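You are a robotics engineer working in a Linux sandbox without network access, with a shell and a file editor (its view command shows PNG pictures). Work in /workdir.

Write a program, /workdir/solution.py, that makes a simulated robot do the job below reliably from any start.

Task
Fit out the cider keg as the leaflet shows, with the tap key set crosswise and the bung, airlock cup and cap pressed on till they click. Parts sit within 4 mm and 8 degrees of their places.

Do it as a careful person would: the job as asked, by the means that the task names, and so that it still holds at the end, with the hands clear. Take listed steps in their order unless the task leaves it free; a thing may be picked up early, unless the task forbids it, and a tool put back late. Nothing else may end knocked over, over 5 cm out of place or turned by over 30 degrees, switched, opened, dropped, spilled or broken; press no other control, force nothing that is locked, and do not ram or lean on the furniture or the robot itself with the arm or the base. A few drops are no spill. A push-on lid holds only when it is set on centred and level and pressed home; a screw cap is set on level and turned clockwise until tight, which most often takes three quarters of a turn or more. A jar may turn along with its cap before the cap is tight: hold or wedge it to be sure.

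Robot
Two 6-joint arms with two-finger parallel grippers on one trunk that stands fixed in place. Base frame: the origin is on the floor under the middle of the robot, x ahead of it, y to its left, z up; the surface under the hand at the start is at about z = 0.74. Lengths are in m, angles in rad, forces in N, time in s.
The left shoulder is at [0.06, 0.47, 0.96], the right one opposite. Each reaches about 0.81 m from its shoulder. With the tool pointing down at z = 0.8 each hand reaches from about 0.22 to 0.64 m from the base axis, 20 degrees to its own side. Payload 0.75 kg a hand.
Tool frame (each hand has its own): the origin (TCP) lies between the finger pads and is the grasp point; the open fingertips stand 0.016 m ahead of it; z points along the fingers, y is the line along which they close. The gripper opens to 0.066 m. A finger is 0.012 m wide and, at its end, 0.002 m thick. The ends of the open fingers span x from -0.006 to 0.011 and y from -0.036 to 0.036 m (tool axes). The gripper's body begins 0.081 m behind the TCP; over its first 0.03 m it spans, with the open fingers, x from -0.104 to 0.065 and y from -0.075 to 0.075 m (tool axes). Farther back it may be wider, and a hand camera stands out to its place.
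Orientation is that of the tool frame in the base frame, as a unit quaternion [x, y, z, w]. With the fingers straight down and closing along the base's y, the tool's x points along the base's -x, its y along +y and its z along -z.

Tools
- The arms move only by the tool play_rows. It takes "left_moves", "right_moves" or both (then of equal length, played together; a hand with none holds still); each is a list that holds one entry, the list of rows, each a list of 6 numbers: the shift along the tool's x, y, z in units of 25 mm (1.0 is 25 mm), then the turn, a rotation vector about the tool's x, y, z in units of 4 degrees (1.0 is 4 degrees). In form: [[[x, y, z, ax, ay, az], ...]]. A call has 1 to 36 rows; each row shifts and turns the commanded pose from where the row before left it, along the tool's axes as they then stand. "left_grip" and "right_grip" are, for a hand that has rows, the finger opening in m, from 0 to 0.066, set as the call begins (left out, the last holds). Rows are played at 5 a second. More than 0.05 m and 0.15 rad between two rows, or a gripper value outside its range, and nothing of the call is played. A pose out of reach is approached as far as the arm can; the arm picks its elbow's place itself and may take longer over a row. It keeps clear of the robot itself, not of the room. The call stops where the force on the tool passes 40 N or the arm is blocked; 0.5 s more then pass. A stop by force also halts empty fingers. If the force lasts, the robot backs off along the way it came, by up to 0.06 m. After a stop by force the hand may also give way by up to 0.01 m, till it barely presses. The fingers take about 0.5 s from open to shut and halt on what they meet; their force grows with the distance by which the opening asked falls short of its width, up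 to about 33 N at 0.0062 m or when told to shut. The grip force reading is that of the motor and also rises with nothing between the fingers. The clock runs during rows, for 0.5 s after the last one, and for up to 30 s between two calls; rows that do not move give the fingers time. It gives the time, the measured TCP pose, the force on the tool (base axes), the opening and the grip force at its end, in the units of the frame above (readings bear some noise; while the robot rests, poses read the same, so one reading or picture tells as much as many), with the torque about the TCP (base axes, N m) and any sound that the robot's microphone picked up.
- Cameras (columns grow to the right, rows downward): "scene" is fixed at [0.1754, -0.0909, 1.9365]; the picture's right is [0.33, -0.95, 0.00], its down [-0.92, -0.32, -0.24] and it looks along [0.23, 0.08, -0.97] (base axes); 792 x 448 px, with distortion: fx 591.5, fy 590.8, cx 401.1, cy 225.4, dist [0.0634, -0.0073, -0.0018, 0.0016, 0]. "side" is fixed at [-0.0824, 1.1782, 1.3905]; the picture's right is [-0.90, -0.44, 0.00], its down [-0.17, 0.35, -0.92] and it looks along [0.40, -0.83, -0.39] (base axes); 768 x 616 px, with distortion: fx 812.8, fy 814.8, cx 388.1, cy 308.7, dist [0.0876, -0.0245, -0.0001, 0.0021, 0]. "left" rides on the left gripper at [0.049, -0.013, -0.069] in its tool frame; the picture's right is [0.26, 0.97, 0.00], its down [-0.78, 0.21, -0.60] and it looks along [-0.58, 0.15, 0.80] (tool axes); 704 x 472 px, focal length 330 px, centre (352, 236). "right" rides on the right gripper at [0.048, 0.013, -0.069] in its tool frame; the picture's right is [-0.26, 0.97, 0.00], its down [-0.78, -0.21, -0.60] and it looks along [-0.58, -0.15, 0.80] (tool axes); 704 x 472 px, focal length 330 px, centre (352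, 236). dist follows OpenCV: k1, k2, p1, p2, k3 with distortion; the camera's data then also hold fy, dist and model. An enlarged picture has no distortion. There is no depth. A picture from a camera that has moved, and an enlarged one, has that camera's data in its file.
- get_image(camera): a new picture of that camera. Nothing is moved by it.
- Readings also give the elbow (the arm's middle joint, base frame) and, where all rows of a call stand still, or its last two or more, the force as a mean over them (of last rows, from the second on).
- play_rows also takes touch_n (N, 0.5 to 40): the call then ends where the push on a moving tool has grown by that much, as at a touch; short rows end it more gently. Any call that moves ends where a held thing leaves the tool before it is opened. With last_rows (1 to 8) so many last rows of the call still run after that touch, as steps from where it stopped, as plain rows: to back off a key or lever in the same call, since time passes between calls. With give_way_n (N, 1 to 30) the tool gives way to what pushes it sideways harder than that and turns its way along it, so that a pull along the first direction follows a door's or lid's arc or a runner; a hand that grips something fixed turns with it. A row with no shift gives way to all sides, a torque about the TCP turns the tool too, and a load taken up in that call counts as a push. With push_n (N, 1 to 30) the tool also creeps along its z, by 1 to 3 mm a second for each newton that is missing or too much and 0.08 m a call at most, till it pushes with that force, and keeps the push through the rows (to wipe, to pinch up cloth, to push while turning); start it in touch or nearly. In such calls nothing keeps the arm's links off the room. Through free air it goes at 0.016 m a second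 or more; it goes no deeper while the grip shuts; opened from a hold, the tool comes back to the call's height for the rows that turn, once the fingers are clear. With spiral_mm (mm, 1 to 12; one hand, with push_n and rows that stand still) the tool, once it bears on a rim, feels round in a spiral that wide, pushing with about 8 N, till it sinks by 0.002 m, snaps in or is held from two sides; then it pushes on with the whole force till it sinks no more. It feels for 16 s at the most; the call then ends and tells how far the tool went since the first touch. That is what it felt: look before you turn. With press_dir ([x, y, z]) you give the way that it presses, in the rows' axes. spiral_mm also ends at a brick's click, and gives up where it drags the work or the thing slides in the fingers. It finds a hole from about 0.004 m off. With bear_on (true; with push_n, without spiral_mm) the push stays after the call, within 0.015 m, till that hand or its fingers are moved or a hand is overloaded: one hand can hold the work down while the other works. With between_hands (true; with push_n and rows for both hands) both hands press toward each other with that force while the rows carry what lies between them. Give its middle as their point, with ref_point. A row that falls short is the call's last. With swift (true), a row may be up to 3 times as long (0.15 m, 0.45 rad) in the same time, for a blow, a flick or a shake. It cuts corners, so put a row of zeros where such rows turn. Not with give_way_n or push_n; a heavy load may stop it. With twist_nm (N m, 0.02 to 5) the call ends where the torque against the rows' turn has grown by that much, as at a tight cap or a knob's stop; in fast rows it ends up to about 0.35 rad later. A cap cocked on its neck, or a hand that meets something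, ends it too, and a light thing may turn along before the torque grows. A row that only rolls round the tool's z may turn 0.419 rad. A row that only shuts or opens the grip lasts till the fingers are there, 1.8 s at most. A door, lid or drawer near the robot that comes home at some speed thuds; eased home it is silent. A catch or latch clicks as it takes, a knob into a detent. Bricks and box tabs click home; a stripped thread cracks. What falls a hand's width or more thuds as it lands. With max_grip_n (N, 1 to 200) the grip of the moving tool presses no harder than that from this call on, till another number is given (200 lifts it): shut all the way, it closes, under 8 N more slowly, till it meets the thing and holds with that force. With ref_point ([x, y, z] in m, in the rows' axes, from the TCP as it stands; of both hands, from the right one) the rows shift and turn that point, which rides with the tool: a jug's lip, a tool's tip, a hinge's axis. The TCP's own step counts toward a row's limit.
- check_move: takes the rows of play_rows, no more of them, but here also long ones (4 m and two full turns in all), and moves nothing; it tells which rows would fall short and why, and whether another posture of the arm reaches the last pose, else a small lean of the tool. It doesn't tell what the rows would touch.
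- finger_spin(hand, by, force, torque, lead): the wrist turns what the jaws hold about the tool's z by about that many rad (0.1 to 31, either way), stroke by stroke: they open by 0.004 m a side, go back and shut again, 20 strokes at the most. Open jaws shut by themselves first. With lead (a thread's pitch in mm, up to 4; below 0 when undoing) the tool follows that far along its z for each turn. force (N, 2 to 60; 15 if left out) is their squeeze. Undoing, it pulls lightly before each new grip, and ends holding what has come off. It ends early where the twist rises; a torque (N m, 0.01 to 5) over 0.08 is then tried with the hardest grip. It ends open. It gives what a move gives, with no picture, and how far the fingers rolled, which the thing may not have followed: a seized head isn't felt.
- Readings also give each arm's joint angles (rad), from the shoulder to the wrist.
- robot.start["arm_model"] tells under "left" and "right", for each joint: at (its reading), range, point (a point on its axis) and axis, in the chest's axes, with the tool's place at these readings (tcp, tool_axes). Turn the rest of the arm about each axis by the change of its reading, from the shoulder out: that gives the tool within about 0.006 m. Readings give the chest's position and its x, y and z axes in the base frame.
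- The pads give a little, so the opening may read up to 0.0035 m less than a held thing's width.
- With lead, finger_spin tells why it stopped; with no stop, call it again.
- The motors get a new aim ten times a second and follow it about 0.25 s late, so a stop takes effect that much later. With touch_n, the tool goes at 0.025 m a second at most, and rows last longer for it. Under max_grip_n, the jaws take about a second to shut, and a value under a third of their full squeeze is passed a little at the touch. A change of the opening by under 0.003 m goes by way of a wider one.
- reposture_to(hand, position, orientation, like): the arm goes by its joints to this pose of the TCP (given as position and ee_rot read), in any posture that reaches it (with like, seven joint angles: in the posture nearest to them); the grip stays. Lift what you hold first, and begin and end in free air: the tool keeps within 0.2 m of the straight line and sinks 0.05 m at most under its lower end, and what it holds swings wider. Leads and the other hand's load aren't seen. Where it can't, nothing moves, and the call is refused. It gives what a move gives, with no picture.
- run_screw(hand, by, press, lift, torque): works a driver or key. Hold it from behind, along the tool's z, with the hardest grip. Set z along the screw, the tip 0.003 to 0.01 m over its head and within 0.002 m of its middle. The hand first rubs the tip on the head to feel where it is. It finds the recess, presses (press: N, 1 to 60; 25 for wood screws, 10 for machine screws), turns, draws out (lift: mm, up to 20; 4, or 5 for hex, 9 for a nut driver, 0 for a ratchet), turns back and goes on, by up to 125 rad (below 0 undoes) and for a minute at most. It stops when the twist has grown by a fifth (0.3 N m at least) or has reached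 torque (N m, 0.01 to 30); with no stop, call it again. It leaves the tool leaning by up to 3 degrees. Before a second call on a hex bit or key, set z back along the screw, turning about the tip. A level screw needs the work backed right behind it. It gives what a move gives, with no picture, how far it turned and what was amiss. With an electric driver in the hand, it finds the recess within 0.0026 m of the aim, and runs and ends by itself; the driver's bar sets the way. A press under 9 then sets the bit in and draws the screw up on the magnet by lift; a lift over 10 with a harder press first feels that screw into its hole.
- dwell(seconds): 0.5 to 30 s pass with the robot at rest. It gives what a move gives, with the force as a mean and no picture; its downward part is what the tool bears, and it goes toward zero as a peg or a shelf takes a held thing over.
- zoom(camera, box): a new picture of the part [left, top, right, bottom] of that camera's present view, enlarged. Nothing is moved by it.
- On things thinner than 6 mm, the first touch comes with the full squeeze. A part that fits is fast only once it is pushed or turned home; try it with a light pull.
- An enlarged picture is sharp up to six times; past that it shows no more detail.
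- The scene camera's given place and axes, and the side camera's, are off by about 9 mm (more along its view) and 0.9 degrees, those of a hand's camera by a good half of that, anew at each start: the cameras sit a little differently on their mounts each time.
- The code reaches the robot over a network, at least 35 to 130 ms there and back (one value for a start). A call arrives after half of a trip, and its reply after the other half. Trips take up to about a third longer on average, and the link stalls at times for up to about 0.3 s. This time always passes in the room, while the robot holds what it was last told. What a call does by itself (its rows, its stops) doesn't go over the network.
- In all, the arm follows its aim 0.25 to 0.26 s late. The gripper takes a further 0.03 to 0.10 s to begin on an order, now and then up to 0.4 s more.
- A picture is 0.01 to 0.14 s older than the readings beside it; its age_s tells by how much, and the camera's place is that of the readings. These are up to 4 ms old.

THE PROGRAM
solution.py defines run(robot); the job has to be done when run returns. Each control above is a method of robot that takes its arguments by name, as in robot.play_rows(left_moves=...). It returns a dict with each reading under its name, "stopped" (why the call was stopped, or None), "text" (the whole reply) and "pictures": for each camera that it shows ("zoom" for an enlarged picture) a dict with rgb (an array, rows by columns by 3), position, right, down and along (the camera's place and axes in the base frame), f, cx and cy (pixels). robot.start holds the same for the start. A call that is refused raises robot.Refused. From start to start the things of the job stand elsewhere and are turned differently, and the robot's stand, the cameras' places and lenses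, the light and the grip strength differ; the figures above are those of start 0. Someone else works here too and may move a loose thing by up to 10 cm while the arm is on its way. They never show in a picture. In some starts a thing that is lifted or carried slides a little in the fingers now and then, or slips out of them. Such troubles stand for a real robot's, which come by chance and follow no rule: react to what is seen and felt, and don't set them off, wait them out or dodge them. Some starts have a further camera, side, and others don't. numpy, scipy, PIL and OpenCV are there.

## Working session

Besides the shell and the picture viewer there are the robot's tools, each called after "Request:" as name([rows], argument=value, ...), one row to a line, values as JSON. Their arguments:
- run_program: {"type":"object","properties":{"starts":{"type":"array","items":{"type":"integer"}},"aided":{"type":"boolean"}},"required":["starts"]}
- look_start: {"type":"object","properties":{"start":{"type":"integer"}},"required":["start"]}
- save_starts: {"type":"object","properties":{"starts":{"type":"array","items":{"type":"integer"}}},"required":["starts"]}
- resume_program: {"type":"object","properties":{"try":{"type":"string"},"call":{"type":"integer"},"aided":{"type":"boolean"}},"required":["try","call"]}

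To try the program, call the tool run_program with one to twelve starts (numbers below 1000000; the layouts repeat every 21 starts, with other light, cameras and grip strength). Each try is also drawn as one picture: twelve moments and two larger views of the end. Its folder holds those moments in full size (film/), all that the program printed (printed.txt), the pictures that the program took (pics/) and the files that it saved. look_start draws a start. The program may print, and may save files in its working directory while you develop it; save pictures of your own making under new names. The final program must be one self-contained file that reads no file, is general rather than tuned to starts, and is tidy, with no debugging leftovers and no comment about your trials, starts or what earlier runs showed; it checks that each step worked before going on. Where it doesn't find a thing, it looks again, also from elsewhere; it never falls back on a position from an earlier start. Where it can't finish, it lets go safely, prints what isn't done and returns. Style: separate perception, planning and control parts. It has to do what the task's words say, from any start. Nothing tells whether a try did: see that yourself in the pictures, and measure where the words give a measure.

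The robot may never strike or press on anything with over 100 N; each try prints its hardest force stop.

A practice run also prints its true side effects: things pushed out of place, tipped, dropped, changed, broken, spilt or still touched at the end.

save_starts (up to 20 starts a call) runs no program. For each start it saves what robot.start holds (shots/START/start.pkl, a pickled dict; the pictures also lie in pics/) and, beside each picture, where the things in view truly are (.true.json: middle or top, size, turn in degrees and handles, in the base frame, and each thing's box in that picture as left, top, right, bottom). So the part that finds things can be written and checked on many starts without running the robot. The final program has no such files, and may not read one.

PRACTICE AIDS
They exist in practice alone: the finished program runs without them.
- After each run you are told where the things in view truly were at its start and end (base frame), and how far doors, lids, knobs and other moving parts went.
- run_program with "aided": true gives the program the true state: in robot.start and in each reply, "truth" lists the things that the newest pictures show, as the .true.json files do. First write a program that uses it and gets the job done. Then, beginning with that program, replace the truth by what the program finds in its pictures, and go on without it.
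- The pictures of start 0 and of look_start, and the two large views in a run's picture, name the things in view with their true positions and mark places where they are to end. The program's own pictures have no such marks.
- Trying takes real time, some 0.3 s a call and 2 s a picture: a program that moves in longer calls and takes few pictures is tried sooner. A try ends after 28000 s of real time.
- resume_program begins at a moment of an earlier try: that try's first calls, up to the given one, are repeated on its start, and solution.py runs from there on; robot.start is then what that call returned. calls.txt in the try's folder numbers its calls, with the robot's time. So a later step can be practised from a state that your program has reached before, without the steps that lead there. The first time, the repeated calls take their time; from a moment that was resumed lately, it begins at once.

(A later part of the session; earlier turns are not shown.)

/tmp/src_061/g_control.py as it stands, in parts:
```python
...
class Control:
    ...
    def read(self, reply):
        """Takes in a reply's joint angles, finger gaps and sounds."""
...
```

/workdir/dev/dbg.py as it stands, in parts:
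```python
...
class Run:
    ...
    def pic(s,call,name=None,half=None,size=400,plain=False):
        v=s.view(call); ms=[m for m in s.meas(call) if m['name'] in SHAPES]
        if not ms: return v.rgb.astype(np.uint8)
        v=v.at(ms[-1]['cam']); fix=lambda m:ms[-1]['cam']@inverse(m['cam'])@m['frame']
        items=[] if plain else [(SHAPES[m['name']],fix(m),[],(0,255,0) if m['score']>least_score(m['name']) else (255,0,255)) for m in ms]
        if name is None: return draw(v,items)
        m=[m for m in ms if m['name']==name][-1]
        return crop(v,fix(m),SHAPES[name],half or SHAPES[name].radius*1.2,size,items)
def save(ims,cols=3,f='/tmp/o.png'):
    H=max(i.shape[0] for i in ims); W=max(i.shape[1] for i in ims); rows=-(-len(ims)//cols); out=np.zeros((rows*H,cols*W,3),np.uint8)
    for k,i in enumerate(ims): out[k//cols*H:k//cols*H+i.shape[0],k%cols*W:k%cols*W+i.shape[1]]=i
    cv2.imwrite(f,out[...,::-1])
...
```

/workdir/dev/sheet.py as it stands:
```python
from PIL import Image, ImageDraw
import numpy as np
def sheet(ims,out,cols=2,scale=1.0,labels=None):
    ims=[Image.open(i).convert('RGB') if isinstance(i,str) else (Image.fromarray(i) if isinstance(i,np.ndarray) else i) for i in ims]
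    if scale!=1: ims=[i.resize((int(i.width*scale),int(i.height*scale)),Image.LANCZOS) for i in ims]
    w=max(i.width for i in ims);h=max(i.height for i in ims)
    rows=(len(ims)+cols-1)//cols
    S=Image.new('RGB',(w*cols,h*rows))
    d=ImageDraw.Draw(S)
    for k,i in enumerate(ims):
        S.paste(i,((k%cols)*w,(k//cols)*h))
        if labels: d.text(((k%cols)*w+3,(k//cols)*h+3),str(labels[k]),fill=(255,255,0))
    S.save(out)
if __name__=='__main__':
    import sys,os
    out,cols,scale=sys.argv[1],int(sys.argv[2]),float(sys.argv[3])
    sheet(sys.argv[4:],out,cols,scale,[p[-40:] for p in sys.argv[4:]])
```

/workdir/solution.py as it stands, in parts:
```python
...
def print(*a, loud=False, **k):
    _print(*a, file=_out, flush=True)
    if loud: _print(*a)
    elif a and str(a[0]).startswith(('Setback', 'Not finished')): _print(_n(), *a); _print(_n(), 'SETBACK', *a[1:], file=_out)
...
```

```bash
cd /workdir && cat dev/dbg.py | head -60; for s in 247 248; do echo == $s; grep -n "see ./\(bell\|cup\|cap\)\|in seat\|heard\|TEXT" runs/062_start$s/log.txt | tail -32 | cut -c1-170; done
```

```text
import sys,pickle,glob,time,json
sys.path.insert(0,'/workdir/dev')
from sheet import sheet
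for f in sorted(glob.glob('/workdir/src/*.py')): exec(compile(open(f).read(),f,'exec'),globals())
np.set_printoptions(precision=2,suppress=True,linewidth=200)
def draw(view,items,scale=1,gamma=0.8):
    im=(255*(np.clip(view.rgb,0,255)/255.)**gamma).astype(np.uint8)
    if scale!=1: im=cv2.resize(im,None,fx=scale,fy=scale,interpolation=cv2.INTER_CUBIC)
    for shape,frame,covers,col in items:
        px=view.pixel_size(apply(frame,shape.middle))
        P,_=visible_edges(view,shape,frame,covers,max(4*px/scale,0.0004))
        for u in (view.project(apply(frame,P))+.5)*scale-.5: cv2.circle(im,tuple(int(round(x*16)) for x in u),12,col,-1,cv2.LINE_AA,4)
    return im
def tool_of(r,h): return pose(r[h+'_position'],Rotation.from_quat(r[h+'_ee_rot']).as_matrix())
def keg_true(t):
    a=t['yaw']*DEG; c=np.array(t['centre'])-0.02725*np.array([np.cos(a),np.sin(a),0]); c[2]=0.74
    return pose(c,rot_about(2,a))
NAMES={'keg':'oak keg','key':'tap key','thermometer':'dial thermometer','bell':'airlock bell','bung':'bored bung','cup':'airlock cup','cap':'airlock cap','low block':'low fitting block','tall block':'tall fitting block','leaflet':'leaflet'}
def true_pose(n,t):
    if n=='keg': return keg_true(t)
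    R=rot_about(2,t['yaw']*DEG)@rot_about(0,t.get('tilt',0)*DEG)
    return pose(np.array(t['centre'])-R@SHAPES[n].middle,R)
def scene_data(s): return pickle.load(open(glob.glob(f'/workdir/runs/0[01][09]_start{s}/data.pkl')[0],'rb'))
def crop(view,T,shape,half=0.05,size=200,items=None):
    a,_=view.aimed(apply(T,shape.middle),half,2*half/size); return draw(a,items if items is not None else [(shape,T,[],(0,255,0))],1)
class Run:
    def __init__(s,name):
        s.dir=glob.glob(f'/workdir/runs/*{name}')[-1]; s.T=pickle.load(open(s.dir+'/trace.pkl','rb')); s.n=int(s.dir.split('start')[-1])
    def view(s,call):
        k,a,rec=s.T['calls'][call-1]; c,p=next(iter(rec['pictures'].items()))
        f=glob.glob(f'{s.dir}/pics/{call:03d}_*.png')+glob.glob(f'{s.dir}/pics/{call+1:03d}_*.png')[:0]
        f=s.files()[sum(len(r[2]['pictures']) for r in s.T['calls'][:call-1])]
        v=View.of(dict(p,rgb=cv2.imread(f)[...,::-1])); v.camera=a['camera']; return v
    def files(s): return [f for f in sorted(glob.glob(s.dir+'/pics/*.png'),key=lambda f:int(f.split('/')[-1].split('_')[0])) if not f.split('/')[-1].startswith('000')]
    def meas(s,call,name=None): return [m for m in s.T['meas'] if m['call']==call and name in (None,m['name'])]
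    def belief(s,m):
        st=pickle.load(open('/workdir/shots/0/start.pkl','rb')); B=Belief({h:Kinematics(h,st) for h in SIDES})
        for k,v in m['value'].items(): B.put(k,v,spread(MM,DEG),m['parent'][k])
        for h in SIDES: B.arms[h].shoulder=B.value[h+' shoulder'][:3,3]
        B.joints,B.opening=dict(m['joints']),dict(m['opening']); return B
    def pic(s,call,name=None,half=None,size=400,plain=False):
        v=s.view(call); ms=[m for m in s.meas(call) if m['name'] in SHAPES]
        if not ms: return v.rgb.astype(np.uint8)
        v=v.at(ms[-1]['cam']); fix=lambda m:ms[-1]['cam']@inverse(m['cam'])@m['frame']
        items=[] if plain else [(SHAPES[m['name']],fix(m),[],(0,255,0) if m['score']>least_score(m['name']) else (255,0,255)) for m in ms]
        if name is None: return draw(v,items)
        m=[m for m in ms if m['name']==name][-1]
        return crop(v,fix(m),SHAPES[name],half or SHAPES[name].radius*1.2,size,items)
def save(ims,cols=3,f='/tmp/o.png'):
    H=max(i.shape[0] for i in ims); W=max(i.shape[1] for i in ims); rows=-(-len(ims)//cols); out=np.zeros((rows*H,cols*W,3),np.uint8)
    for k,i in enumerate(ims): out[k//cols*H:k//cols*H+i.shape[0],k%cols*W:k%cols*W+i.shape[1]]=i
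    cv2.imwrite(f,out[...,::-1])
START0=pickle.load(open('/workdir/shots/0/start.pkl','rb'))
def joint_log(R,side):
    """per play_rows call: integrated command (up to the unknown start), joints, torques"""
    A=Kinematics(side,START0); C=None; out=[]
    for i,(k,a,r) in enumerate(R.T['calls']):
        if k not in('play_rows','dwell'): continue
        rows=a.get(side+'_moves',[[]])[0]
        if C is None: C=np.eye(4)
== 247
540:      cap in seat: [-0.7 -0.3 27.7] tilt [-0.2 -0.0] sd [0.4 0.4 0.4]
547:   #348 see r/cup 0.79 n72 d[0.1 0.1 0.0][0.0 0.0 0.0] sd[0.5 0.5 0.5]
548:   #348 see r/cap 0.84 n125 d[0.1 -0.0 -0.0][0.0 -0.1 0.0] sd[1.5 1.7 2.0]
550:   #349 see l/cup 0.77 n103 d[0.2 -0.0 0.5][0.0 0.0 0.0] sd[0.6 0.6 0.6]
551:   #349 see l/cap 0.78 n44 d[-0.5 -0.4 0.4][0.1 0.1 -0.0] sd[0.6 0.7 0.6]
552:      cap in seat: [0.6 -0.5 23.3] tilt [0.0 -0.0] sd [0.4 0.4 0.3]
558:   #353 see r/cup 0.84 n38 d[0.1 0.0 0.0][0.0 0.0 0.0] sd[0.5 0.5 0.5]
559:   #353 see r/cap 0.83 n125 d[0.1 0.1 -0.1][-0.1 -0.0 0.0] sd[1.5 1.7 2.0]
561:   #354 see l/cup 0.71 n59 d[0.3 0.0 0.3][-0.0 0.0 0.0] sd[0.5 0.6 0.5]
562:   #354 see l/cap 0.82 n45 d[-0.8 -0.6 0.6][-0.1 0.2 -0.0] sd[0.6 0.6 0.6]
563:      cap in seat: [-0.0 -0.3 8.5] tilt [-0.0 0.2] sd [0.3 0.4 0.3]
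567:   #357 see r/cup 0.83 n25 d[-0.1 -0.1 -0.1][0.0 0.0 0.0] sd[0.5 0.5 0.5]
568:   #357 see r/cap 0.82 n146 d[0.6 0.5 1.4][0.3 -0.1 -0.6] sd[0.6 0.6 3.0]
570:   #358 see l/cup 0.71 n55 d[0.3 0.1 0.2][-0.0 0.0 0.0] sd[0.5 0.5 0.5]
571:   #358 see l/cap 0.85 n120 d[0.3 -0.4 0.1][-0.2 0.1 0.1] sd[0.6 0.6 0.7]
572:      cap in seat: [0.2 0.3 1.4] tilt [0.1 -0.1] sd [0.3 0.4 0.4]
578:   #362 see r/cup 0.00 n0 d[0.0 0.0 0.0][0.0 0.0 0.0] sd[0.5 0.5 0.5]
579:   #362 see r/cap 0.76 n51 d[0.4 0.3 0.3][-0.1 0.0 0.2] sd[0.5 0.6 0.6]
581:   #363 see s/cup 0.00 n0 d[0.0 0.0 0.0][0.0 0.0 0.0] sd[0.5 0.5 0.6]
582:   #363 see s/cap 0.00 n0 d[0.0 0.0 0.0][0.0 0.0 0.0] sd[0.6 0.6 0.6]
583:      cap in seat: [0.2 0.4 1.5] tilt [0.0 -0.1] sd [0.3 0.3 0.4]
586:   #365 see r/cup 0.00 n0 d[0.0 0.0 0.0][0.0 0.0 0.0] sd[0.5 0.5 0.5]
587:   #365 see r/cap 0.76 n88 d[-0.0 0.1 -0.2][0.0 0.1 0.1] sd[0.5 0.5 0.6]
589:   #366 see s/cup 0.00 n0 d[0.0 0.0 0.0][0.0 0.0 0.0] sd[0.5 0.5 0.6]
590:   #366 see s/cap 0.00 n0 d[0.0 0.0 0.0][0.0 0.0 0.0] sd[0.6 0.6 0.6]
591:      cap in seat: [0.1 0.4 1.5] tilt [0.1 -0.1] sd [0.3 0.3 0.3]
594:   #368 see r/cup 0.00 n0 d[0.0 0.0 0.0][0.0 0.0 0.0] sd[0.5 0.5 0.5]
595:   #368 see r/cap 0.80 n145 d[0.0 0.2 -0.2][0.2 -0.1 -0.1] sd[0.5 0.5 0.5]
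597:   #369 see s/cup 0.00 n0 d[0.0 0.0 0.0][0.0 0.0 0.0] sd[0.5 0.5 0.6]
598:   #369 see s/cap 0.00 n0 d[0.0 0.0 0.0][0.0 0.0 0.0] sd[0.5 0.5 0.6]
599:      cap in seat: [0.2 0.5 1.4] tilt [0.1 -0.3] sd [0.3 0.3 0.3]
603:   #373 TEXT heard: snap
== 248
562:      cap in seat: [0.5 -1.0 62.7] tilt [-0.1 0.6] sd [0.7 0.7 0.9]
565:   #365 see r/cup 0.75 n65 d[0.5 -0.3 0.0][0.0 0.0 0.0] sd[0.7 0.8 0.9]
566:   #365 see r/cap 0.91 n113 d[-0.0 -0.0 -0.0][-0.0 0.0 -0.0] sd[1.8 1.4 2.0]
568:   #366 see s/cup 0.00 n0 d[0.0 0.0 0.0][0.0 0.0 0.0] sd[0.5 0.5 0.6]
569:   #366 see s/cap 0.00 n0 d[0.0 0.0 0.0][0.0 0.0 0.0] sd[0.6 0.6 0.8]
570:      cap in seat: [-1.2 -0.2 30.8] tilt [0.1 -0.2] sd [0.5 0.5 0.5]
578:   #371 see r/cup 0.75 n69 d[-0.0 0.2 0.0][-0.0 -0.0 -0.0] sd[0.6 0.6 0.6]
579:   #371 see r/cap 0.92 n111 d[-0.0 0.0 -0.0][-0.0 0.0 -0.0] sd[1.8 1.4 2.0]
581:   #372 see l/cup 0.80 n99 d[-0.3 -0.2 -0.2][-0.0 0.1 -0.0] sd[0.6 0.7 0.7]
582:   #372 see l/cap 0.83 n51 d[-0.8 -0.6 -0.1][-0.1 0.0 -0.0] sd[0.6 0.7 0.7]
583:      cap in seat: [-0.7 -0.8 26.7] tilt [-0.2 -0.2] sd [0.4 0.4 0.4]
589:   #376 see r/cup 0.78 n30 d[0.0 0.0 0.1][-0.0 -0.0 -0.0] sd[0.5 0.5 0.5]
590:   #376 see r/cap 0.91 n111 d[0.2 0.1 -0.0][0.0 -0.1 0.0] sd[1.8 1.4 2.0]
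592:   #377 see l/cup 0.84 n47 d[-0.1 -0.0 0.2][-0.0 0.0 0.0] sd[0.5 0.6 0.5]
593:   #377 see l/cap 0.82 n54 d[-0.9 -0.6 0.1][-0.2 0.3 -0.0] sd[0.6 0.6 0.6]
594:      cap in seat: [0.2 -0.7 7.1] tilt [-0.0 0.2] sd [0.4 0.4 0.3]
598:   #380 see r/cup 0.70 n24 d[-0.2 -0.3 -0.1][-0.0 -0.0 0.0] sd[0.5 0.5 0.5]
599:   #380 see r/cap 0.86 n135 d[0.5 0.2 0.8][0.1 -0.0 -0.0] sd[0.6 0.6 3.0]
601:   #381 see l/cup 0.83 n45 d[-0.0 0.0 0.1][-0.0 0.0 0.0] sd[0.5 0.6 0.5]
602:   #381 see l/cap 0.86 n109 d[0.2 -0.6 0.5][-0.2 0.1 -0.1] sd[0.6 0.6 0.7]
603:      cap in seat: [0.1 0.2 1.1] tilt [-0.1 0.0] sd [0.4 0.4 0.4]
609:   #385 see r/cup 0.00 n0 d[0.0 0.0 0.0][0.0 0.0 0.0] sd[0.5 0.5 0.5]
610:   #385 see r/cap 0.82 n118 d[-0.1 0.3 -0.6][0.0 0.1 0.0] sd[0.6 0.6 0.6]
612:   #386 see s/cup 0.00 n0 d[0.0 0.0 0.0][0.0 0.0 0.0] sd[0.5 0.5 0.6]
613:   #386 see s/cap 0.00 n0 d[0.0 0.0 0.0][0.0 0.0 0.0] sd[0.6 0.6 0.6]
614:      cap in seat: [0.1 0.2 0.9] tilt [-0.0 0.1] sd [0.3 0.4 0.4]
617:   #388 see r/cup 0.00 n0 d[0.0 0.0 0.0][0.0 0.0 0.0] sd[0.5 0.5 0.5]
618:   #388 see r/cap 0.82 n127 d[0.2 0.4 0.1][0.1 -0.1 0.1] sd[0.5 0.5 0.5]
620:   #389 see s/cup 0.00 n0 d[0.0 0.0 0.0][0.0 0.0 0.0] sd[0.5 0.5 0.6]
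621:   #389 see s/cap 0.00 n0 d[0.0 0.0 0.0][0.0 0.0 0.0] sd[0.5 0.6 0.6]
622:      cap in seat: [-0.0 0.3 0.9] tilt [0.0 0.1] sd [0.3 0.3 0.4]
627:   #394 TEXT heard: snap
```

```bash
cd /workdir && cat > /tmp/v.py <<'E'
exec(open('/workdir/dev/dbg.py').read())
a=Run('062_start247'); b=Run('062_start248')
save([a.pic(358,'cup',0.06,400,True),b.pic(381,'cup',0.06,400,True)],2)
E
python /tmp/v.py; for s in 240 241 242 243 244 245 246 247 248 249 250 251; do echo "$s: $(grep -o 'heard: [a-z, ]*' runs/062_start$s/log.txt | sed 's/heard: //' | tr '\n' ' ') | handovers $(grep -c PASS_OVER runs/062_start$s/log.txt)"; done
```

```text
240: snap snap snap  | handovers 2
241: snap snap pop, snap snap  | handovers 1
242: snap snap snap  | handovers 2
243: snap snap, pop snap snap  | handovers 1
244: snap snap snap  | handovers 2
245: snap snap snap  | handovers 0
246: snap snap snap  | handovers 2
247: snap snap snap  | handovers 1
248: snap snap snap  | handovers 2
249: snap snap snap  | handovers 0
250: snap snap pop snap snap  | handovers 1
251: snap snap snap  | handovers 1
```

View /tmp/o.png

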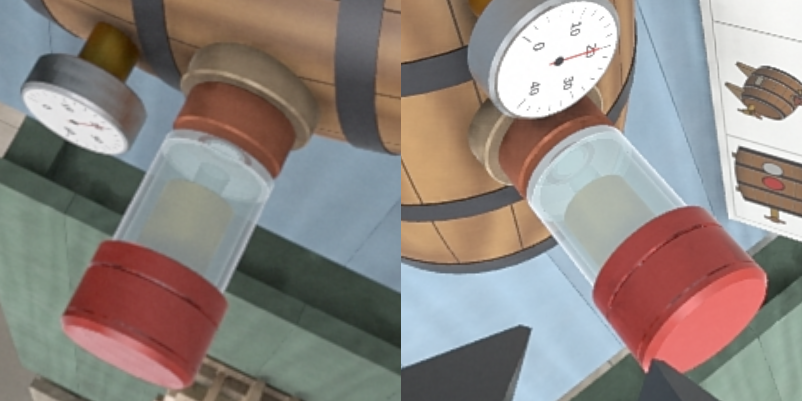

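```bash
cd /workdir && rm -rf /tmp/src_062 && cp -r src /tmp/src_062 && dev/build.sh final && awk 'length>120' solution.py | wc -l; grep -n "print(\|open(\|import \|truth\|pickle" solution.py; wc -l src/*; sed -n 1,330p src/h_job.py
```

```text
2473 solution.py
0
12:import contextlib
13:import copy
14:import functools
15:import itertools
17:import cv2
18:import numpy as np
19:from scipy.spatial import ConvexHull
20:from scipy.spatial.transform import Rotation
2444:                print("Setback:", setback)
2465:        print(f"Not finished ({reason}):", "; ".join(undone + ["a catch is loose"] * self.any_loose()))
   245 src/a_math.py
   182 src/b_shapes.py
   271 src/c_vision.py
   111 src/d_belief.py
   403 src/e_sight.py
   498 src/f_plan.py
   182 src/g_control.py
   581 src/h_job.py
  2473 total


# ======================================================================================
# The job
# ======================================================================================

SURVEY = ["keg", "leaflet", "tall block", "low block", "key", "bung", "cap", "bell", "thermometer", "cup"]
ATTEMPTS, ENTRY = 10, 8 * MM

# The forces (N) tried in turn with a part in the fingers, and with the fingertips on it.
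PRESSES, TAPS = (6, 10, 14, 18, 22, 26), (4, 8, 12, 16, 20)

# How far a thing may be from where it is believed: after the fingers shut on it, after it
# was carried or pressed, after it was let go in its seat, and after it stood unwatched.
GRASPED = spread((1.0 * MM, 0.3 * MM, 1.0 * MM), (1.5 * DEG, 2.5 * DEG, 1.5 * DEG))
CARRIED = spread((2.0 * MM, 0.2 * MM, 2.0 * MM), (0.7 * DEG, 3 * DEG, 0.7 * DEG))
SEATED = spread((0.4 * MM, 0.4 * MM, 3 * MM), (1 * DEG, 1 * DEG, 3 * DEG))
LATCHED = spread((0.3 * MM, 0.3 * MM, 0.7 * MM), (0.5 * DEG, 0.5 * DEG, 3 * DEG))
TURNED = spread((1 * MM, 1 * MM, 0), (0, 0, 4 * DEG))
UNWATCHED = spread((0.5 * MM, 0.5 * MM, 0), (0, 0, 0.1 * DEG))


class Job:
    """Does the steps of the job. Each one that doesn't work out raises a Setback.

    held: the choice of hand and grip for the part in a hand. shoved: how far the robot has moved the keg.
    taken, clicked, jammed: the parts that were handled, those heard to latch, and those pressed in vain.
    doubted: the things to look for anew.
    """

    def __init__(self, robot):
        self.belief = Belief({side: Kinematics(side, robot.start) for side in SIDES})
        self.control = Control(robot, self.belief)
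        self.sight = Sight(robot, self.belief)
        self.planner = Planner(self.belief)
        self.refusal = robot.Refused
        self.held, self.shoved = None, np.eye(4)
        self.taken, self.clicked, self.jammed, self.doubted = set(), set(), set(), set()

    # ----- getting about -----

    def travel(self, side, goal, wanted=35 * MM):
        path = None if goal is None else self.planner.path(side, goal, self.belief.opening[side], wanted)
        if path is None:
            raise Setback(f"there is no free way for the {side} arm")
        self.control.follow(side, path, FAST)

    def park(self, side):
        tool = pose((0.25, 0.62 * SIDES[side], 1.08), leaning(0.6 * SIDES[side], 0))
        if np.linalg.norm(self.belief[side][:3, 3] - tool[:3, 3]) > 0.05:
            self.travel(side, self.belief.arms[side].joints(tool))

    def park_both(self):
        for side in SIDES:
            self.park(side)

    def set_fingers(self, side, opening):
        """Opens or shuts an empty hand, elsewhere if there is no room for that here."""
        if self.planner.elbow_room(side, opening) < 8 * MM:
            self.park(side)
        self.control.grip(side, opening)

    def approach(self, side, tool_at, look, last):
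        """Brings the tool in along tool_at(distance), looking again at each stage."""
        distances = np.array([15, 35, 55, 80, 110]) * MM
        self.travel(side, self.planner.farthest_clear(side, [tool_at(distance) for distance in distances]))
        for distance in (55 * MM, 20 * MM):
            if np.linalg.norm(self.belief[side][:3, 3] - tool_at(0)[:3, 3]) > distance + 10 * MM:
                look()
                self.control.line(side, tool_at(distance))
        look()
        self.control.settle(side, tool_at(last), 1.0 * MM)

    # ----- finding things -----

    def watch(self, side, name, later=()):
        """Brings an empty hand to where its camera sees a part well. False if there is no such place."""
        for posture in self.planner.watching(side, name, later):
            path = self.planner.path(side, posture, self.belief.opening[side], 50 * MM)
            if path is not None:
                self.control.follow(side, path, FAST)
                return True
        return False

    def inspect(self, name):
        """Looks for a part in its seat, with a hand's camera if one gets there. False if it isn't there."""
        seat = SEATS[name]
        if seat.base not in self.belief:
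            return False
        frames = [shifted(seat.frame, share * seat.depth * UP) @ turn
                  for share in (0, 0.4) for turn in (KEY_TURNS if name == "key" else KEY_TURNS[:1])]
        frames += [seat.frame @ cocking for cocking in COCKINGS if name == "cap"]
        frames += [self.belief.value[name]] if self.on_seat(name) else []
        self.belief.put(name, seat.frame, ASKEW, seat.base)
        camera = next((side for side in SIDES if self.planner.load(side) is None and self.watch(side, name)), "scene")
        self.sight.measure(self.sight.view(camera), "keg")
        found = self.sight.search_on(camera, name, seat.base, frames, ASKEW + TURNED)
        self.park_both()
        return found

    def search(self, view, name):
        """Looks for a thing on the table, and for the key also in and on its block. False if it isn't there."""
        self.belief.drop(name)
        if name == "key":
            heights, doubt = ((0, 8, 16), IN_HOLE + ASKEW) if name in self.taken else ((0,), IN_HOLE)
            holes = np.vstack([shifted(KEY_HOLES, height * MM * UP) for height in heights])
            if self.sight.search_on(view.camera, name, "tall block", holes, doubt):
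                return True
        return self.sight.search(view, name)

    def find(self, view, name):
        """Looks for a thing anew; for a part that has been handled, also in its seat."""
        if not self.on_seat(name):
            if not self.search(view, name) and name in self.taken:
                self.inspect(name)
        elif not self.inspect(name):
            self.clicked.discard(name)
            self.search(view, name)

    def accounted_for(self, name):
        """Whether a thing is known to be in a hand, latched, or shut in under the cap."""
        latched = (name in self.clicked or name == "bell" and "cap" in self.clicked) and not self.any_loose()
        return latched or name in self.belief and self.belief.parent[name] in SIDES

    def missing(self):
        return [name for name in SURVEY if name not in self.belief.value]

    def survey(self):
        """Parks the arms and makes sure of everything with the scene camera."""
        self.park_both()
        view = self.sight.view("scene")
        for name in SURVEY:
            if name in self.doubted or name in self.missing():
                self.find(view, name)
            elif name in self.belief and not self.accounted_for(name) and self.sight.check("scene", name) is False:
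                self.find(view, name)
        self.doubted.clear()

    def search_by_hand(self):
        """Looks for what is missing with the hands' cameras, first where the scene camera can't see.

        If a thing is found nowhere else, the places that were given up get another chance.
        """
        points = np.mgrid[0.22:0.84:0.03, -0.6:0.61:0.03, 0:1].reshape(3, -1).T + (TABLE_Z + 20 * MM) * UP
        doubts = np.where(self.sight.in_view("scene", points, self.belief), 1.0, 10.0)
        for side in 3 * [side for side in SIDES if self.planner.load(side) is None]:
            if not self.missing():
                return
            odds = doubts * (points[:, 1] * SIDES[side] > -0.15)
            targets = self.planner.random.choice(points, 8, p=odds / odds.sum())
            postures = np.vstack([self.planner.viewpoints(side, point, (0.25, 0.4))[:60:10] for point in targets])
            if len(postures):
                seen = np.array([self.sight.in_view(side, points, self.belief.posed(side, joints))
                                 for joints in postures])
                best = np.argmax(seen @ doubts)
                doubts[seen[best]] *= 0.1
                self.travel(side, postures[best], 50 * MM)
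                view = self.sight.view(side)
                for name in self.missing():
                    self.search(view, name)
                self.park(side)
        for name in self.missing():
            self.sight.refuted[name].clear()

    def need(self, *names):
        for name in names:
            if name not in self.belief:
                raise Setback(f"the {name} is not to be seen")

    def lose(self, name, complaint="is not where it was"):
        """Raises a setback, and has the thing looked for anew."""
        if not self.accounted_for(name):
            self.doubted.add(name)
            self.sight.refuted[name].append(apply(self.belief[name], SHAPES[name].middle))
        raise Setback(f"the {name} {complaint}")

    def glance(self, side, name):
        """Measures a thing with a hand's camera on the way to it. A clear one may only show from above."""
        if self.sight.check(side, name) is False:
            self.belief.loosen(side, 0.04 * JOINT_ERRORS)
            if self.sight.check(side, name) is False and not (SHAPES[name].clear and self.sight.check("scene", name)):
                self.lose(name)

    def calibrate(self, side):
        """Learns the arm's errors from views of its own fingers and of the keg."""
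        self.need("keg")
        mounted = self.sight.measure_fingers(self.sight.view(side))
        postures = self.planner.viewpoints(side, apply(self.belief["keg"], (0, 0, 0.12)), (0.24, 0.4))
        if not len(postures):
            raise Setback(f"the {side} hand can't look at the keg")
        for count in range(5):
            self.travel(side, self.planner.least_known(side, postures, "keg") if count else postures[0], 50 * MM)
            view = self.sight.view(side)
            mounted = mounted or self.sight.measure_fingers(view)
            if not self.sight.measure(view, "keg"):
                raise Setback("the keg is not where it was")
        self.park(side)
        if not mounted:
            raise Setback(f"the {side} camera doesn't show its fingers")

    # ----- bringing things within reach -----

    def shove_keg(self, trouble):
        """Pushes the keg with the fingertips if that lessens trouble(planner, straying). False if it doesn't."""
        belief, home = self.belief, self.belief["keg"] @ inverse(self.shoved)
        choice = self.planner.shoving(lambda planner: trouble(planner, straying(inverse(home) @ planner.belief["keg"])))
        side = choice.side
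        if side is None:
            return False
        self.park(other(side))
        self.set_fingers(side, 0)
        self.approach(side, lambda back: backed(belief["keg"] @ choice.frame, back),
                      lambda: self.glance(side, "keg"), 0)
        belief.value["keg"] = belief["keg"] @ choice.move
        self.shoved = self.shoved @ choice.move
        self.doubted.add("keg")
        self.control.drag(side, belief["keg"] @ choice.frame)
        self.control.relax(side)
        self.control.line(side, backed(belief[side], STAND_OFF))
        self.survey()
        self.need("keg")
        self.shoved = inverse(home) @ belief["keg"]
        return True

    def turn_key(self):
        """Turns the key in its block if it can then be taken with a better grip."""
        choice, belief = self.planner.key_turning(), self.belief
        side = choice.side
        if side is None:
            return
        self.park(other(side))
        self.close_on("key", choice, lambda: self.glance(side, "key"))
        held = inverse(belief["key"]) @ belief[side]
        belief.loosen("key", TURNED)
        self.control.line(side, belief["key"] @ choice.move @ held, GENTLE, free=False)
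        self.control.relax(side)
        turn = heading_of(inverse(belief["key"]) @ belief[side] @ inverse(held))
        belief.value["key"] = belief.value["key"] @ pose(rotation=rot_about(2, turn))
        self.control.grip(side, choice.opening)
        self.control.line(side, backed(belief[side], STAND_OFF))
        self.glance(side, "key")

    def bring_in_reach(self, name):
        """Makes ready for a part: clears a propped thermometer away, shoves the keg, turns the key."""
        if self.planner.propped("thermometer") and self.planner.picking("thermometer").side:
            self.pick("thermometer")
            self.set_down()
        for _ in range(3):
            self.need(name)
            if self.planner.in_reach(name):
                break
            if not self.shove_keg(lambda planner, stray: planner.picking(name).cost + stray + 5 * (stray > 1)):
                break
        self.need(name)
        if self.belief.parent[name] == "tall block" and self.belief[name][2, 2] > 0.9:
            self.turn_key()

    def put_keg_back(self):
        for _ in range(3):
            if straying(self.shoved) <= 1 or not self.shove_keg(lambda planner, stray: 10 * stray):
                break

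    # ----- taking a part -----

    def close_on(self, name, choice, look):
        """Brings a hand to a part and shuts it; the gap that is left has to match the grip."""
        side = choice.side
        self.set_fingers(side, choice.opening)
        self.approach(side, lambda back: backed(self.belief[name] @ choice.frame, back), look, 0)
        if abs(self.control.grip(side, 0) - choice.grip.width + 1.5 * MM) > 4.5 * MM:
            self.lose(name, "was missed by the fingers")

    def grasp(self, name, choice):
        side, belief = choice.side, self.belief
        self.close_on(name, choice, lambda: self.glance(side, name))
        held = inverse(belief[side]) @ belief[name]
        belief.put(name, shifted(held, [0, -(held @ choice.frame)[1, 3], 0]), np.zeros((6, 6)), side)
        belief.loosen(name, GRASPED, PAD)
        self.held = choice
        self.taken.add(name)
        self.jammed.discard(name)

    def pick(self, name):
        """Takes a part and lifts it clear."""
        choice = self.planner.picking(name)
        if choice.grip is None:
            self.lose(name, "can't be taken")
        side = choice.side
        self.park(other(side))
        rise = LIFT + (SEATS[name].depth if self.belief.parent[name] else 0)
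        thuds = self.control.thuds
        self.grasp(name, choice)
        self.control.line(side, shifted(self.belief[side], rise * UP))
        if self.control.thuds > thuds:
            raise Setback("something has fallen")
        self.sight.track(side, name)

    def pass_over(self, name):
        """Gives the part in a hand to the other hand."""
        giver, width = self.held.side, self.held.grip.width
        offer, choice = self.planner.meeting(name, giver, width)
        if choice is None:
            raise Setback(f"the {name} can't be handed over")
        self.travel(giver, self.belief.arms[giver].joints(offer))
        self.control.relax(giver)
        self.belief.loosen(name, CARRIED, PAD)
        self.grasp(name, choice)
        self.control.grip(giver, min(width + 2 * ROOMS[1], WIDEST))
        self.control.line(giver, backed(self.belief[giver], STAND_OFF))
        self.sight.track(choice.side, name)

    def set_down(self):
        """Puts the part in the hand on a free spot of the table."""
        side, name = self.held.side, self.planner.load(self.held.side)
        choice = self.planner.setting_down(side, name, self.held.grip.width)
        if choice.side is None:
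            raise Setback(f"there is no room to put the {name} down")
        self.park(other(side))
        self.approach(side, lambda above: shifted(choice.frame, above * UP), lambda: self.sight.track(side, name), 0)
        self.held = None
        self.belief.put(name, self.belief[name], ASKEW)
        self.doubted.add(name)
        self.control.grip(side, choice.opening)
        self.control.line(side, backed(self.belief[side], STAND_OFF))
        self.survey()

    # ----- fitting a part -----

    def look(self, side, name):
        """Measures the keg, the part's seat and the part."""
```

```bash
cd /workdir && sed -n '331,$p' src/h_job.py
```

```text
        if self.planner.load(side) == name:
            self.belief.loosen(name, CARRIED, PAD)
        unseen = self.sight.confirm(side, list(dict.fromkeys(("keg", SEATS[name].base, name))))
        if "keg" in unseen:
            self.lose("keg")
        if name in unseen and name not in self.clicked and not self.sight.track(side, name):
            self.lose(name)

    def offset(self, name):
        """A part's pose in the frame of its seat."""
        return inverse(self.belief[SEATS[name].base] @ SEATS[name].frame) @ self.belief[name]

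    def on_seat(self, name):
        return name in SEATS and name in self.belief and self.belief.parent[name] == SEATS[name].base

    def seated(self, name):
        """Whether a part is in its seat, with at most the pressing left to do."""
        if not self.on_seat(name):
            return False
        offset = self.offset(name)
        highest = SEATS[name].depth + 2 * MM if SEATS[name].clicks else 3 * MM
        turned = name == "key" and abs(np.sin(heading_of(offset))) > np.sin(5.5 * DEG)
        aside, tilt = (4.5 * MM, COCKED) if name == "cap" and name not in self.jammed else (3 * MM, LEVEL)
        return (np.hypot(*offset[:2, 3]) < aside and offset[2, 3] < highest and not turned
                and angle_between(offset[:3, 2], UP) < tilt)

    def done(self, name):
        return name in self.clicked if SEATS[name].clicks else self.seated(name)

    def line_up(self, side, name, tool_at):
        """Brings a part just over its seat, with the other hand's camera watching."""
        last = tool_at(SEATS[name].fall - SEATS[name].depth)
        self.park(other(side))
        self.belief.loosen("keg", UNWATCHED)
        self.approach(side, tool_at, lambda: self.look(side, name), 15 * MM)
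        for again in (False, True):
            if not again or self.sight.unsure(name, "keg"):
                if self.watch(other(side), name, (last, backed(last, STAND_OFF))):
                    self.look(side, name)

    def sunk(self, side, name, depth):
        """Whether the part in a hand is seen to be so far into its seat."""
        self.look(side, name)
        return self.offset(name)[2, 3] < SEATS[name].depth - depth

    def enter(self, side, name, tool_at):
        """Lowers a part's end into the mouth of its seat, and tries again if it stops on the rim."""
        way = SEATS[name].depth - SEATS[name].fall
        for _ in range(3):
            self.control.settle(side, tool_at(4 * MM), 1 * MM)
            self.control.line(side, tool_at(-min(ENTRY, way)), GENTLE, free=False)
            if self.sunk(side, name, 2 * MM) or way < ENTRY and np.hypot(*self.offset(name)[:2, 3]) < 1.8 * MM:
                return
            self.control.line(side, tool_at(14 * MM), free=False)
            self.look(side, name)
        raise Setback(f"the {name} doesn't go in")

    def insert(self, name, choice):
        """Sets the part in the hand into its seat, lets it go and looks at it there."""
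        side, seat, belief, control = choice.side, SEATS[name], self.belief, self.control
        spin, way = choice.frame @ belief.value[name], seat.depth - seat.fall

        def tool_at(above):
            return shifted(belief[seat.base] @ seat.frame @ spin @ inverse(belief.value[name]),
                           (seat.depth + above) * UP)

        self.line_up(side, name, tool_at)
        snaps, thuds = control.snaps, control.thuds
        self.enter(side, name, tool_at)
        with contextlib.suppress(Setback):
            if way > ENTRY and control.snaps == snaps:
                control.line(side, tool_at(-way), GENTLE, free=False)
            if not seat.fall and control.snaps == snaps:
                control.push(side, belief[name][:3, 3], PRESSES if seat.clicks else PRESSES[:1])
        if not seat.fall:
            control.relax(side)
        if way > ENTRY and control.snaps == snaps and not self.sunk(side, name, 0.3 * seat.depth):
            raise Setback(f"the {name} is stuck")
        if name == "bell" and self.offset(name)[2, 3] < 0.5 * seat.fall:
            control.line(side, tool_at(-way), GENTLE)  # any lower, the fingers would open inside the cup
        self.held, opening = None, self.planner.parting(side, name, self.held.grip)
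        self.take_as_seated(name, SEATED)
        self.let_go(side, name, opening, snaps)
        if control.thuds > thuds:
            belief.drop(name)
            raise Setback(f"the {name} has fallen")
        self.look(side, name)

    def let_go(self, side, name, opening, snaps):
        self.control.grip(side, opening)
        self.note_click(name, snaps)
        self.control.line(side, backed(self.belief[side], STAND_OFF))

    def take_as_seated(self, name, doubt):
        turn = pose(rotation=rot_about(2, heading_of(self.offset(name))))
        self.belief.put(name, SEATS[name].frame @ turn, doubt, SEATS[name].base)

    def note_click(self, name, snaps):
        """Credits the part with a catch that was heard since the count of snaps stood so."""
        heard = self.control.snaps > snaps or self.control.snaps - self.control.pops > len(self.clicked)
        if heard and SEATS[name].clicks and name not in self.clicked:
            self.clicked.add(name)
            self.take_as_seated(name, LATCHED)

    def tap(self, name):
        """Presses a part home with the fingertips."""
        choice, belief = self.planner.tapping(name), self.belief
        side, snaps = choice.side, self.control.snaps
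        if side is None:
            raise Setback(f"no hand can press the {name}")
        self.park(other(side))
        self.set_fingers(side, 0)
        self.approach(side, lambda above: shifted(belief[name] @ choice.frame, above * UP),
                      lambda: self.look(side, name), 0)
        for force in TAPS:
            if self.control.snaps == snaps:
                self.control.settle(side, belief[name] @ choice.frame, 2 * MM)
            if self.control.snaps == snaps:
                self.control.tap(side, apply(belief[name] @ choice.frame, FINGERTIP)[2] - HOVER + 0.8 * MM, force)
        self.note_click(name, snaps)
        self.control.line(side, shifted(belief[side], 25 * MM * UP))

    def press(self, name):
        """Grips a part that is in its seat and presses it home."""
        choice = self.planner.holding(name)
        side, snaps = choice.side, self.control.snaps
        if side is None:
            raise Setback(f"no hand can press the {name}")
        self.park(other(side))
        self.close_on(name, choice, lambda: self.look(side, name))
        with contextlib.suppress(Setback):
            if self.control.snaps == snaps:
                self.control.push(side, self.belief[name][:3, 3], PRESSES[:3] if name in self.clicked else PRESSES)
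        self.control.relax(side)
        self.let_go(side, name, choice.opening, snaps)

    def any_loose(self):
        return self.control.snaps - self.control.pops < len(self.clicked)

    def secure(self):
        """Presses home again what was heard to come loose; it is most often the lowest catch."""
        for name in ("bung", "cup", "bung", "cap", "bung"):
            if name in self.clicked and self.any_loose():
                (self.press if SEATS[name].hold else self.tap)(name)
        if self.any_loose():
            raise Setback("a part has come loose")

    def fit(self, name):
        """Does what is left to do for a part: taking it, setting it in, pressing it home."""
        seat = SEATS[name]
        if self.held and self.planner.load(self.held.side) != name:
            self.set_down()
        self.need("keg", seat.base)
        if self.on_seat(name) and not self.seated(name):
            self.inspect(name)
        if not self.seated(name):
            if self.held is None:
                self.secure()
                self.bring_in_reach(name)
                self.pick(name)
            self.insert(name, self.ready_grip(name))
            if not self.seated(name):
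                raise Setback(f"the {name} doesn't sit right")
        if not self.done(name):
            self.secure()
            (self.tap if seat.fall else self.press)(name)
            if not self.done(name):
                self.jammed.add(name)
                self.lose(name, "doesn't click")

    def ready_grip(self, name):
        """Passes the part between the hands till one of them can fit it; a grip once taken gets some leeway."""
        for _ in range(4):
            side, grip = self.held.side, self.held.grip
            choice = self.planner.fitting(side, name, inverse(self.belief.value[name]), grip.width - 4 * MM)
            if grip.fits and np.isfinite(choice.cost):
                return choice
            self.pass_over(name)
        raise Setback(f"no hand can fit the {name}")

    # ----- the whole job -----

    def fit_all(self, names):
        """Fits those of the parts that aren't in place, and makes sure that all of them then are."""
        for name in names:
            if not self.done(name):
                self.fit(name)
        self.need("keg")
        self.put_keg_back()
        self.secure()
        self.survey()
        if self.any_loose() or not all(map(self.done, names)):
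            raise Setback("a part is no longer in its place")

    def get_clear(self):
        """Draws both hands back from whatever they touch."""
        belief, control = self.belief, self.control
        if self.held and belief.opening[self.held.side] < self.held.grip.width - 4.5 * MM:
            belief.drop(self.planner.load(self.held.side))
            self.held = None
        for side in sorted(SIDES, key=lambda side: self.planner.load(side) is not None):
            if self.planner.load(side) is None:
                control.grip(side, min(belief.opening[side] + 2 * ROOMS[1], WIDEST))
            for _ in range(3):
                if self.planner.elbow_room(side, belief.opening[side]) < 25 * MM:
                    with contextlib.suppress(Setback):
                        control.line(side, shifted(belief[side], 30 * MM * UP) if self.planner.load(side)
                                     else backed(belief[side], 30 * MM), free=False)

    def attempt(self, step, *arguments):
        """Does a step. After a setback it looks afresh; after every third, it also takes the part anew."""
        for setbacks in range(ATTEMPTS):
            try:
                if setbacks:
                    self.get_clear()
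                    self.survey()
                    if self.held and setbacks % 3 == 0:
                        self.set_down()
                    self.search_by_hand()
                return step(*arguments)
            except (Setback, self.refusal) as setback:
                print("Setback:", setback)
        raise Setback("too many setbacks")

    def work(self):
        self.attempt(self.survey)
        for side in SIDES:
            self.attempt(self.calibrate, side)
        self.attempt(self.search_by_hand)
        for count in range(1, len(PARTS) + 1):
            self.attempt(self.fit_all, PARTS[:count])

    def give_up(self, reason):
        """Sets down what is held, gets the hands clear and tells what isn't done."""
        for _ in range(3):
            with contextlib.suppress(Setback, self.refusal):
                self.get_clear()
                if self.held:
                    self.set_down()
                self.park_both()
                break
        undone = [f"the {name} is not fitted" for name in PARTS if not self.done(name)]
        print(f"Not finished ({reason}):", "; ".join(undone + ["a catch is loose"] * self.any_loose()))


def run(robot):
    job = Job(robot)
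    try:
        job.work()
    except Exception as reason:
        job.give_up(reason)
```

```bash
cd /workdir && sed -n 1,24p solution.py; grep -n "#" solution.py | grep -v "# =====\|# -----" | cut -c1-150; echo; grep -n -i "start [0-9]\|trial\|run [0-9]\|debug\|todo\|hack\|earlier\|practice\|layout" solution.py; python - <<'E'
import ast,re,collections
src=open('/workdir/solution.py').read(); t=ast.parse(src)
names=[]
for n in ast.walk(t):
    if isinstance(n,(ast.FunctionDef,ast.ClassDef)): names.append(n.name)
for n in t.body:
    if isinstance(n,ast.Assign):
        for x in n.targets:
            for y in ast.walk(x):
                if isinstance(y,ast.Name): names.append(y.id)
print('unused:',[n for n in set(names) if len(re.findall(r'\b'+n+r'\b',src))<2])
E
```

```text
"""Fits out a cider keg with two arms: tap key, thermometer, bung, airlock cup, bell and cap.

The file has five parts:
  geometry    poses, the shapes of the things, and the arms
  perception  fits those shapes to the edges in the pictures and keeps a belief of where all is
  planning    chooses grips, hand-overs, viewpoints and free paths from that belief
  control     turns joint paths into rows, allowing for the joints' friction, and listens for clicks
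  the job     fits the parts in the leaflet's order, checks each step and tries again after a setback

Lengths are in metres, except in the tables of shapes, seats and grips, which are in millimetres.
"""
import contextlib
import copy
import functools
import itertools

import cv2
import numpy as np
from scipy.spatial import ConvexHull
from scipy.spatial.transform import Rotation

MM = 1e-3
DEG = np.pi / 180
UP = np.array([0.0, 0.0, 1.0])
30:# Geometry: poses, solids and the shapes of the things
268:# The parts, in the order in which the leaflet has them fitted.
271:# The keg's origin is on the table under the bunghole, with x toward the tap. A part's origin
272:# is at its lower end as fitted, with z upward.
308:# In the tool frame: the middle of the pads' grip, and the end of the shut fingers.
358:# Geometry: the arms
431:# Perception: pictures, edge matching and pose fitting
702:# Perception: what is known of the arms, the cameras and the things
813:# Perception: finding things and keeping track of them
819:# Colours as log(red / green) and log(blue / green), less those of the table, and how many
820:# times as strong they can look.
833:# The ways a thing can rest, and by how many degrees a part may be off the tilts that are well defined.
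844:# The radii of the mouths of the parts that look much the same either way up.
847:# Where the key can be on its block: in one of the holes, or lying on top.
853:# The ways the cap can hang cocked on the cup's rim, in the frame of its seat.
857:# The largest pixel with which each camera is still of use.
1159:        if prior[3, 3] < DEG ** 2:  # it stands on a flat end
1191:            if name == "thermometer" and upright:  # it is propped or hangs on something
1216:# Planning: grips, hand-overs, viewpoints and paths
1286:# The table, its far corner with the bottle and the glasses, and the robot's own stand.
1289:# The tilts (degrees) at which a part stays where it is put down.
1293:# The room beside each open finger: as wanted, and at the least.
1300:# The tilts up to which a part counts as level, and up to which a cocked cap can be pressed home.
1714:# Control: moving soft arms that have friction in their joints
1717:# Each joint's friction and the droop under the arm's weight (rad): a fixed part, and parts
1718:# for each metre that the hand lies out from the shoulder and from the elbow.
1721:# Each joint's stiffness (N m / rad), and the paces, as the way gone in a row.
1896:# The job
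1902:# The forces (N) tried in turn with a part in the fingers, and with the fingertips on it.
1905:# How far a thing may be from where it is believed: after the fingers shut on it, after it
1906:# was carried or pressed, after it was let go in its seat, and after it stood unwatched.
2302:            control.line(side, tool_at(-way), GENTLE)  # any lower, the fingers would open inside the cup

unused: ['__getitem__', 'run', '__contains__']
```

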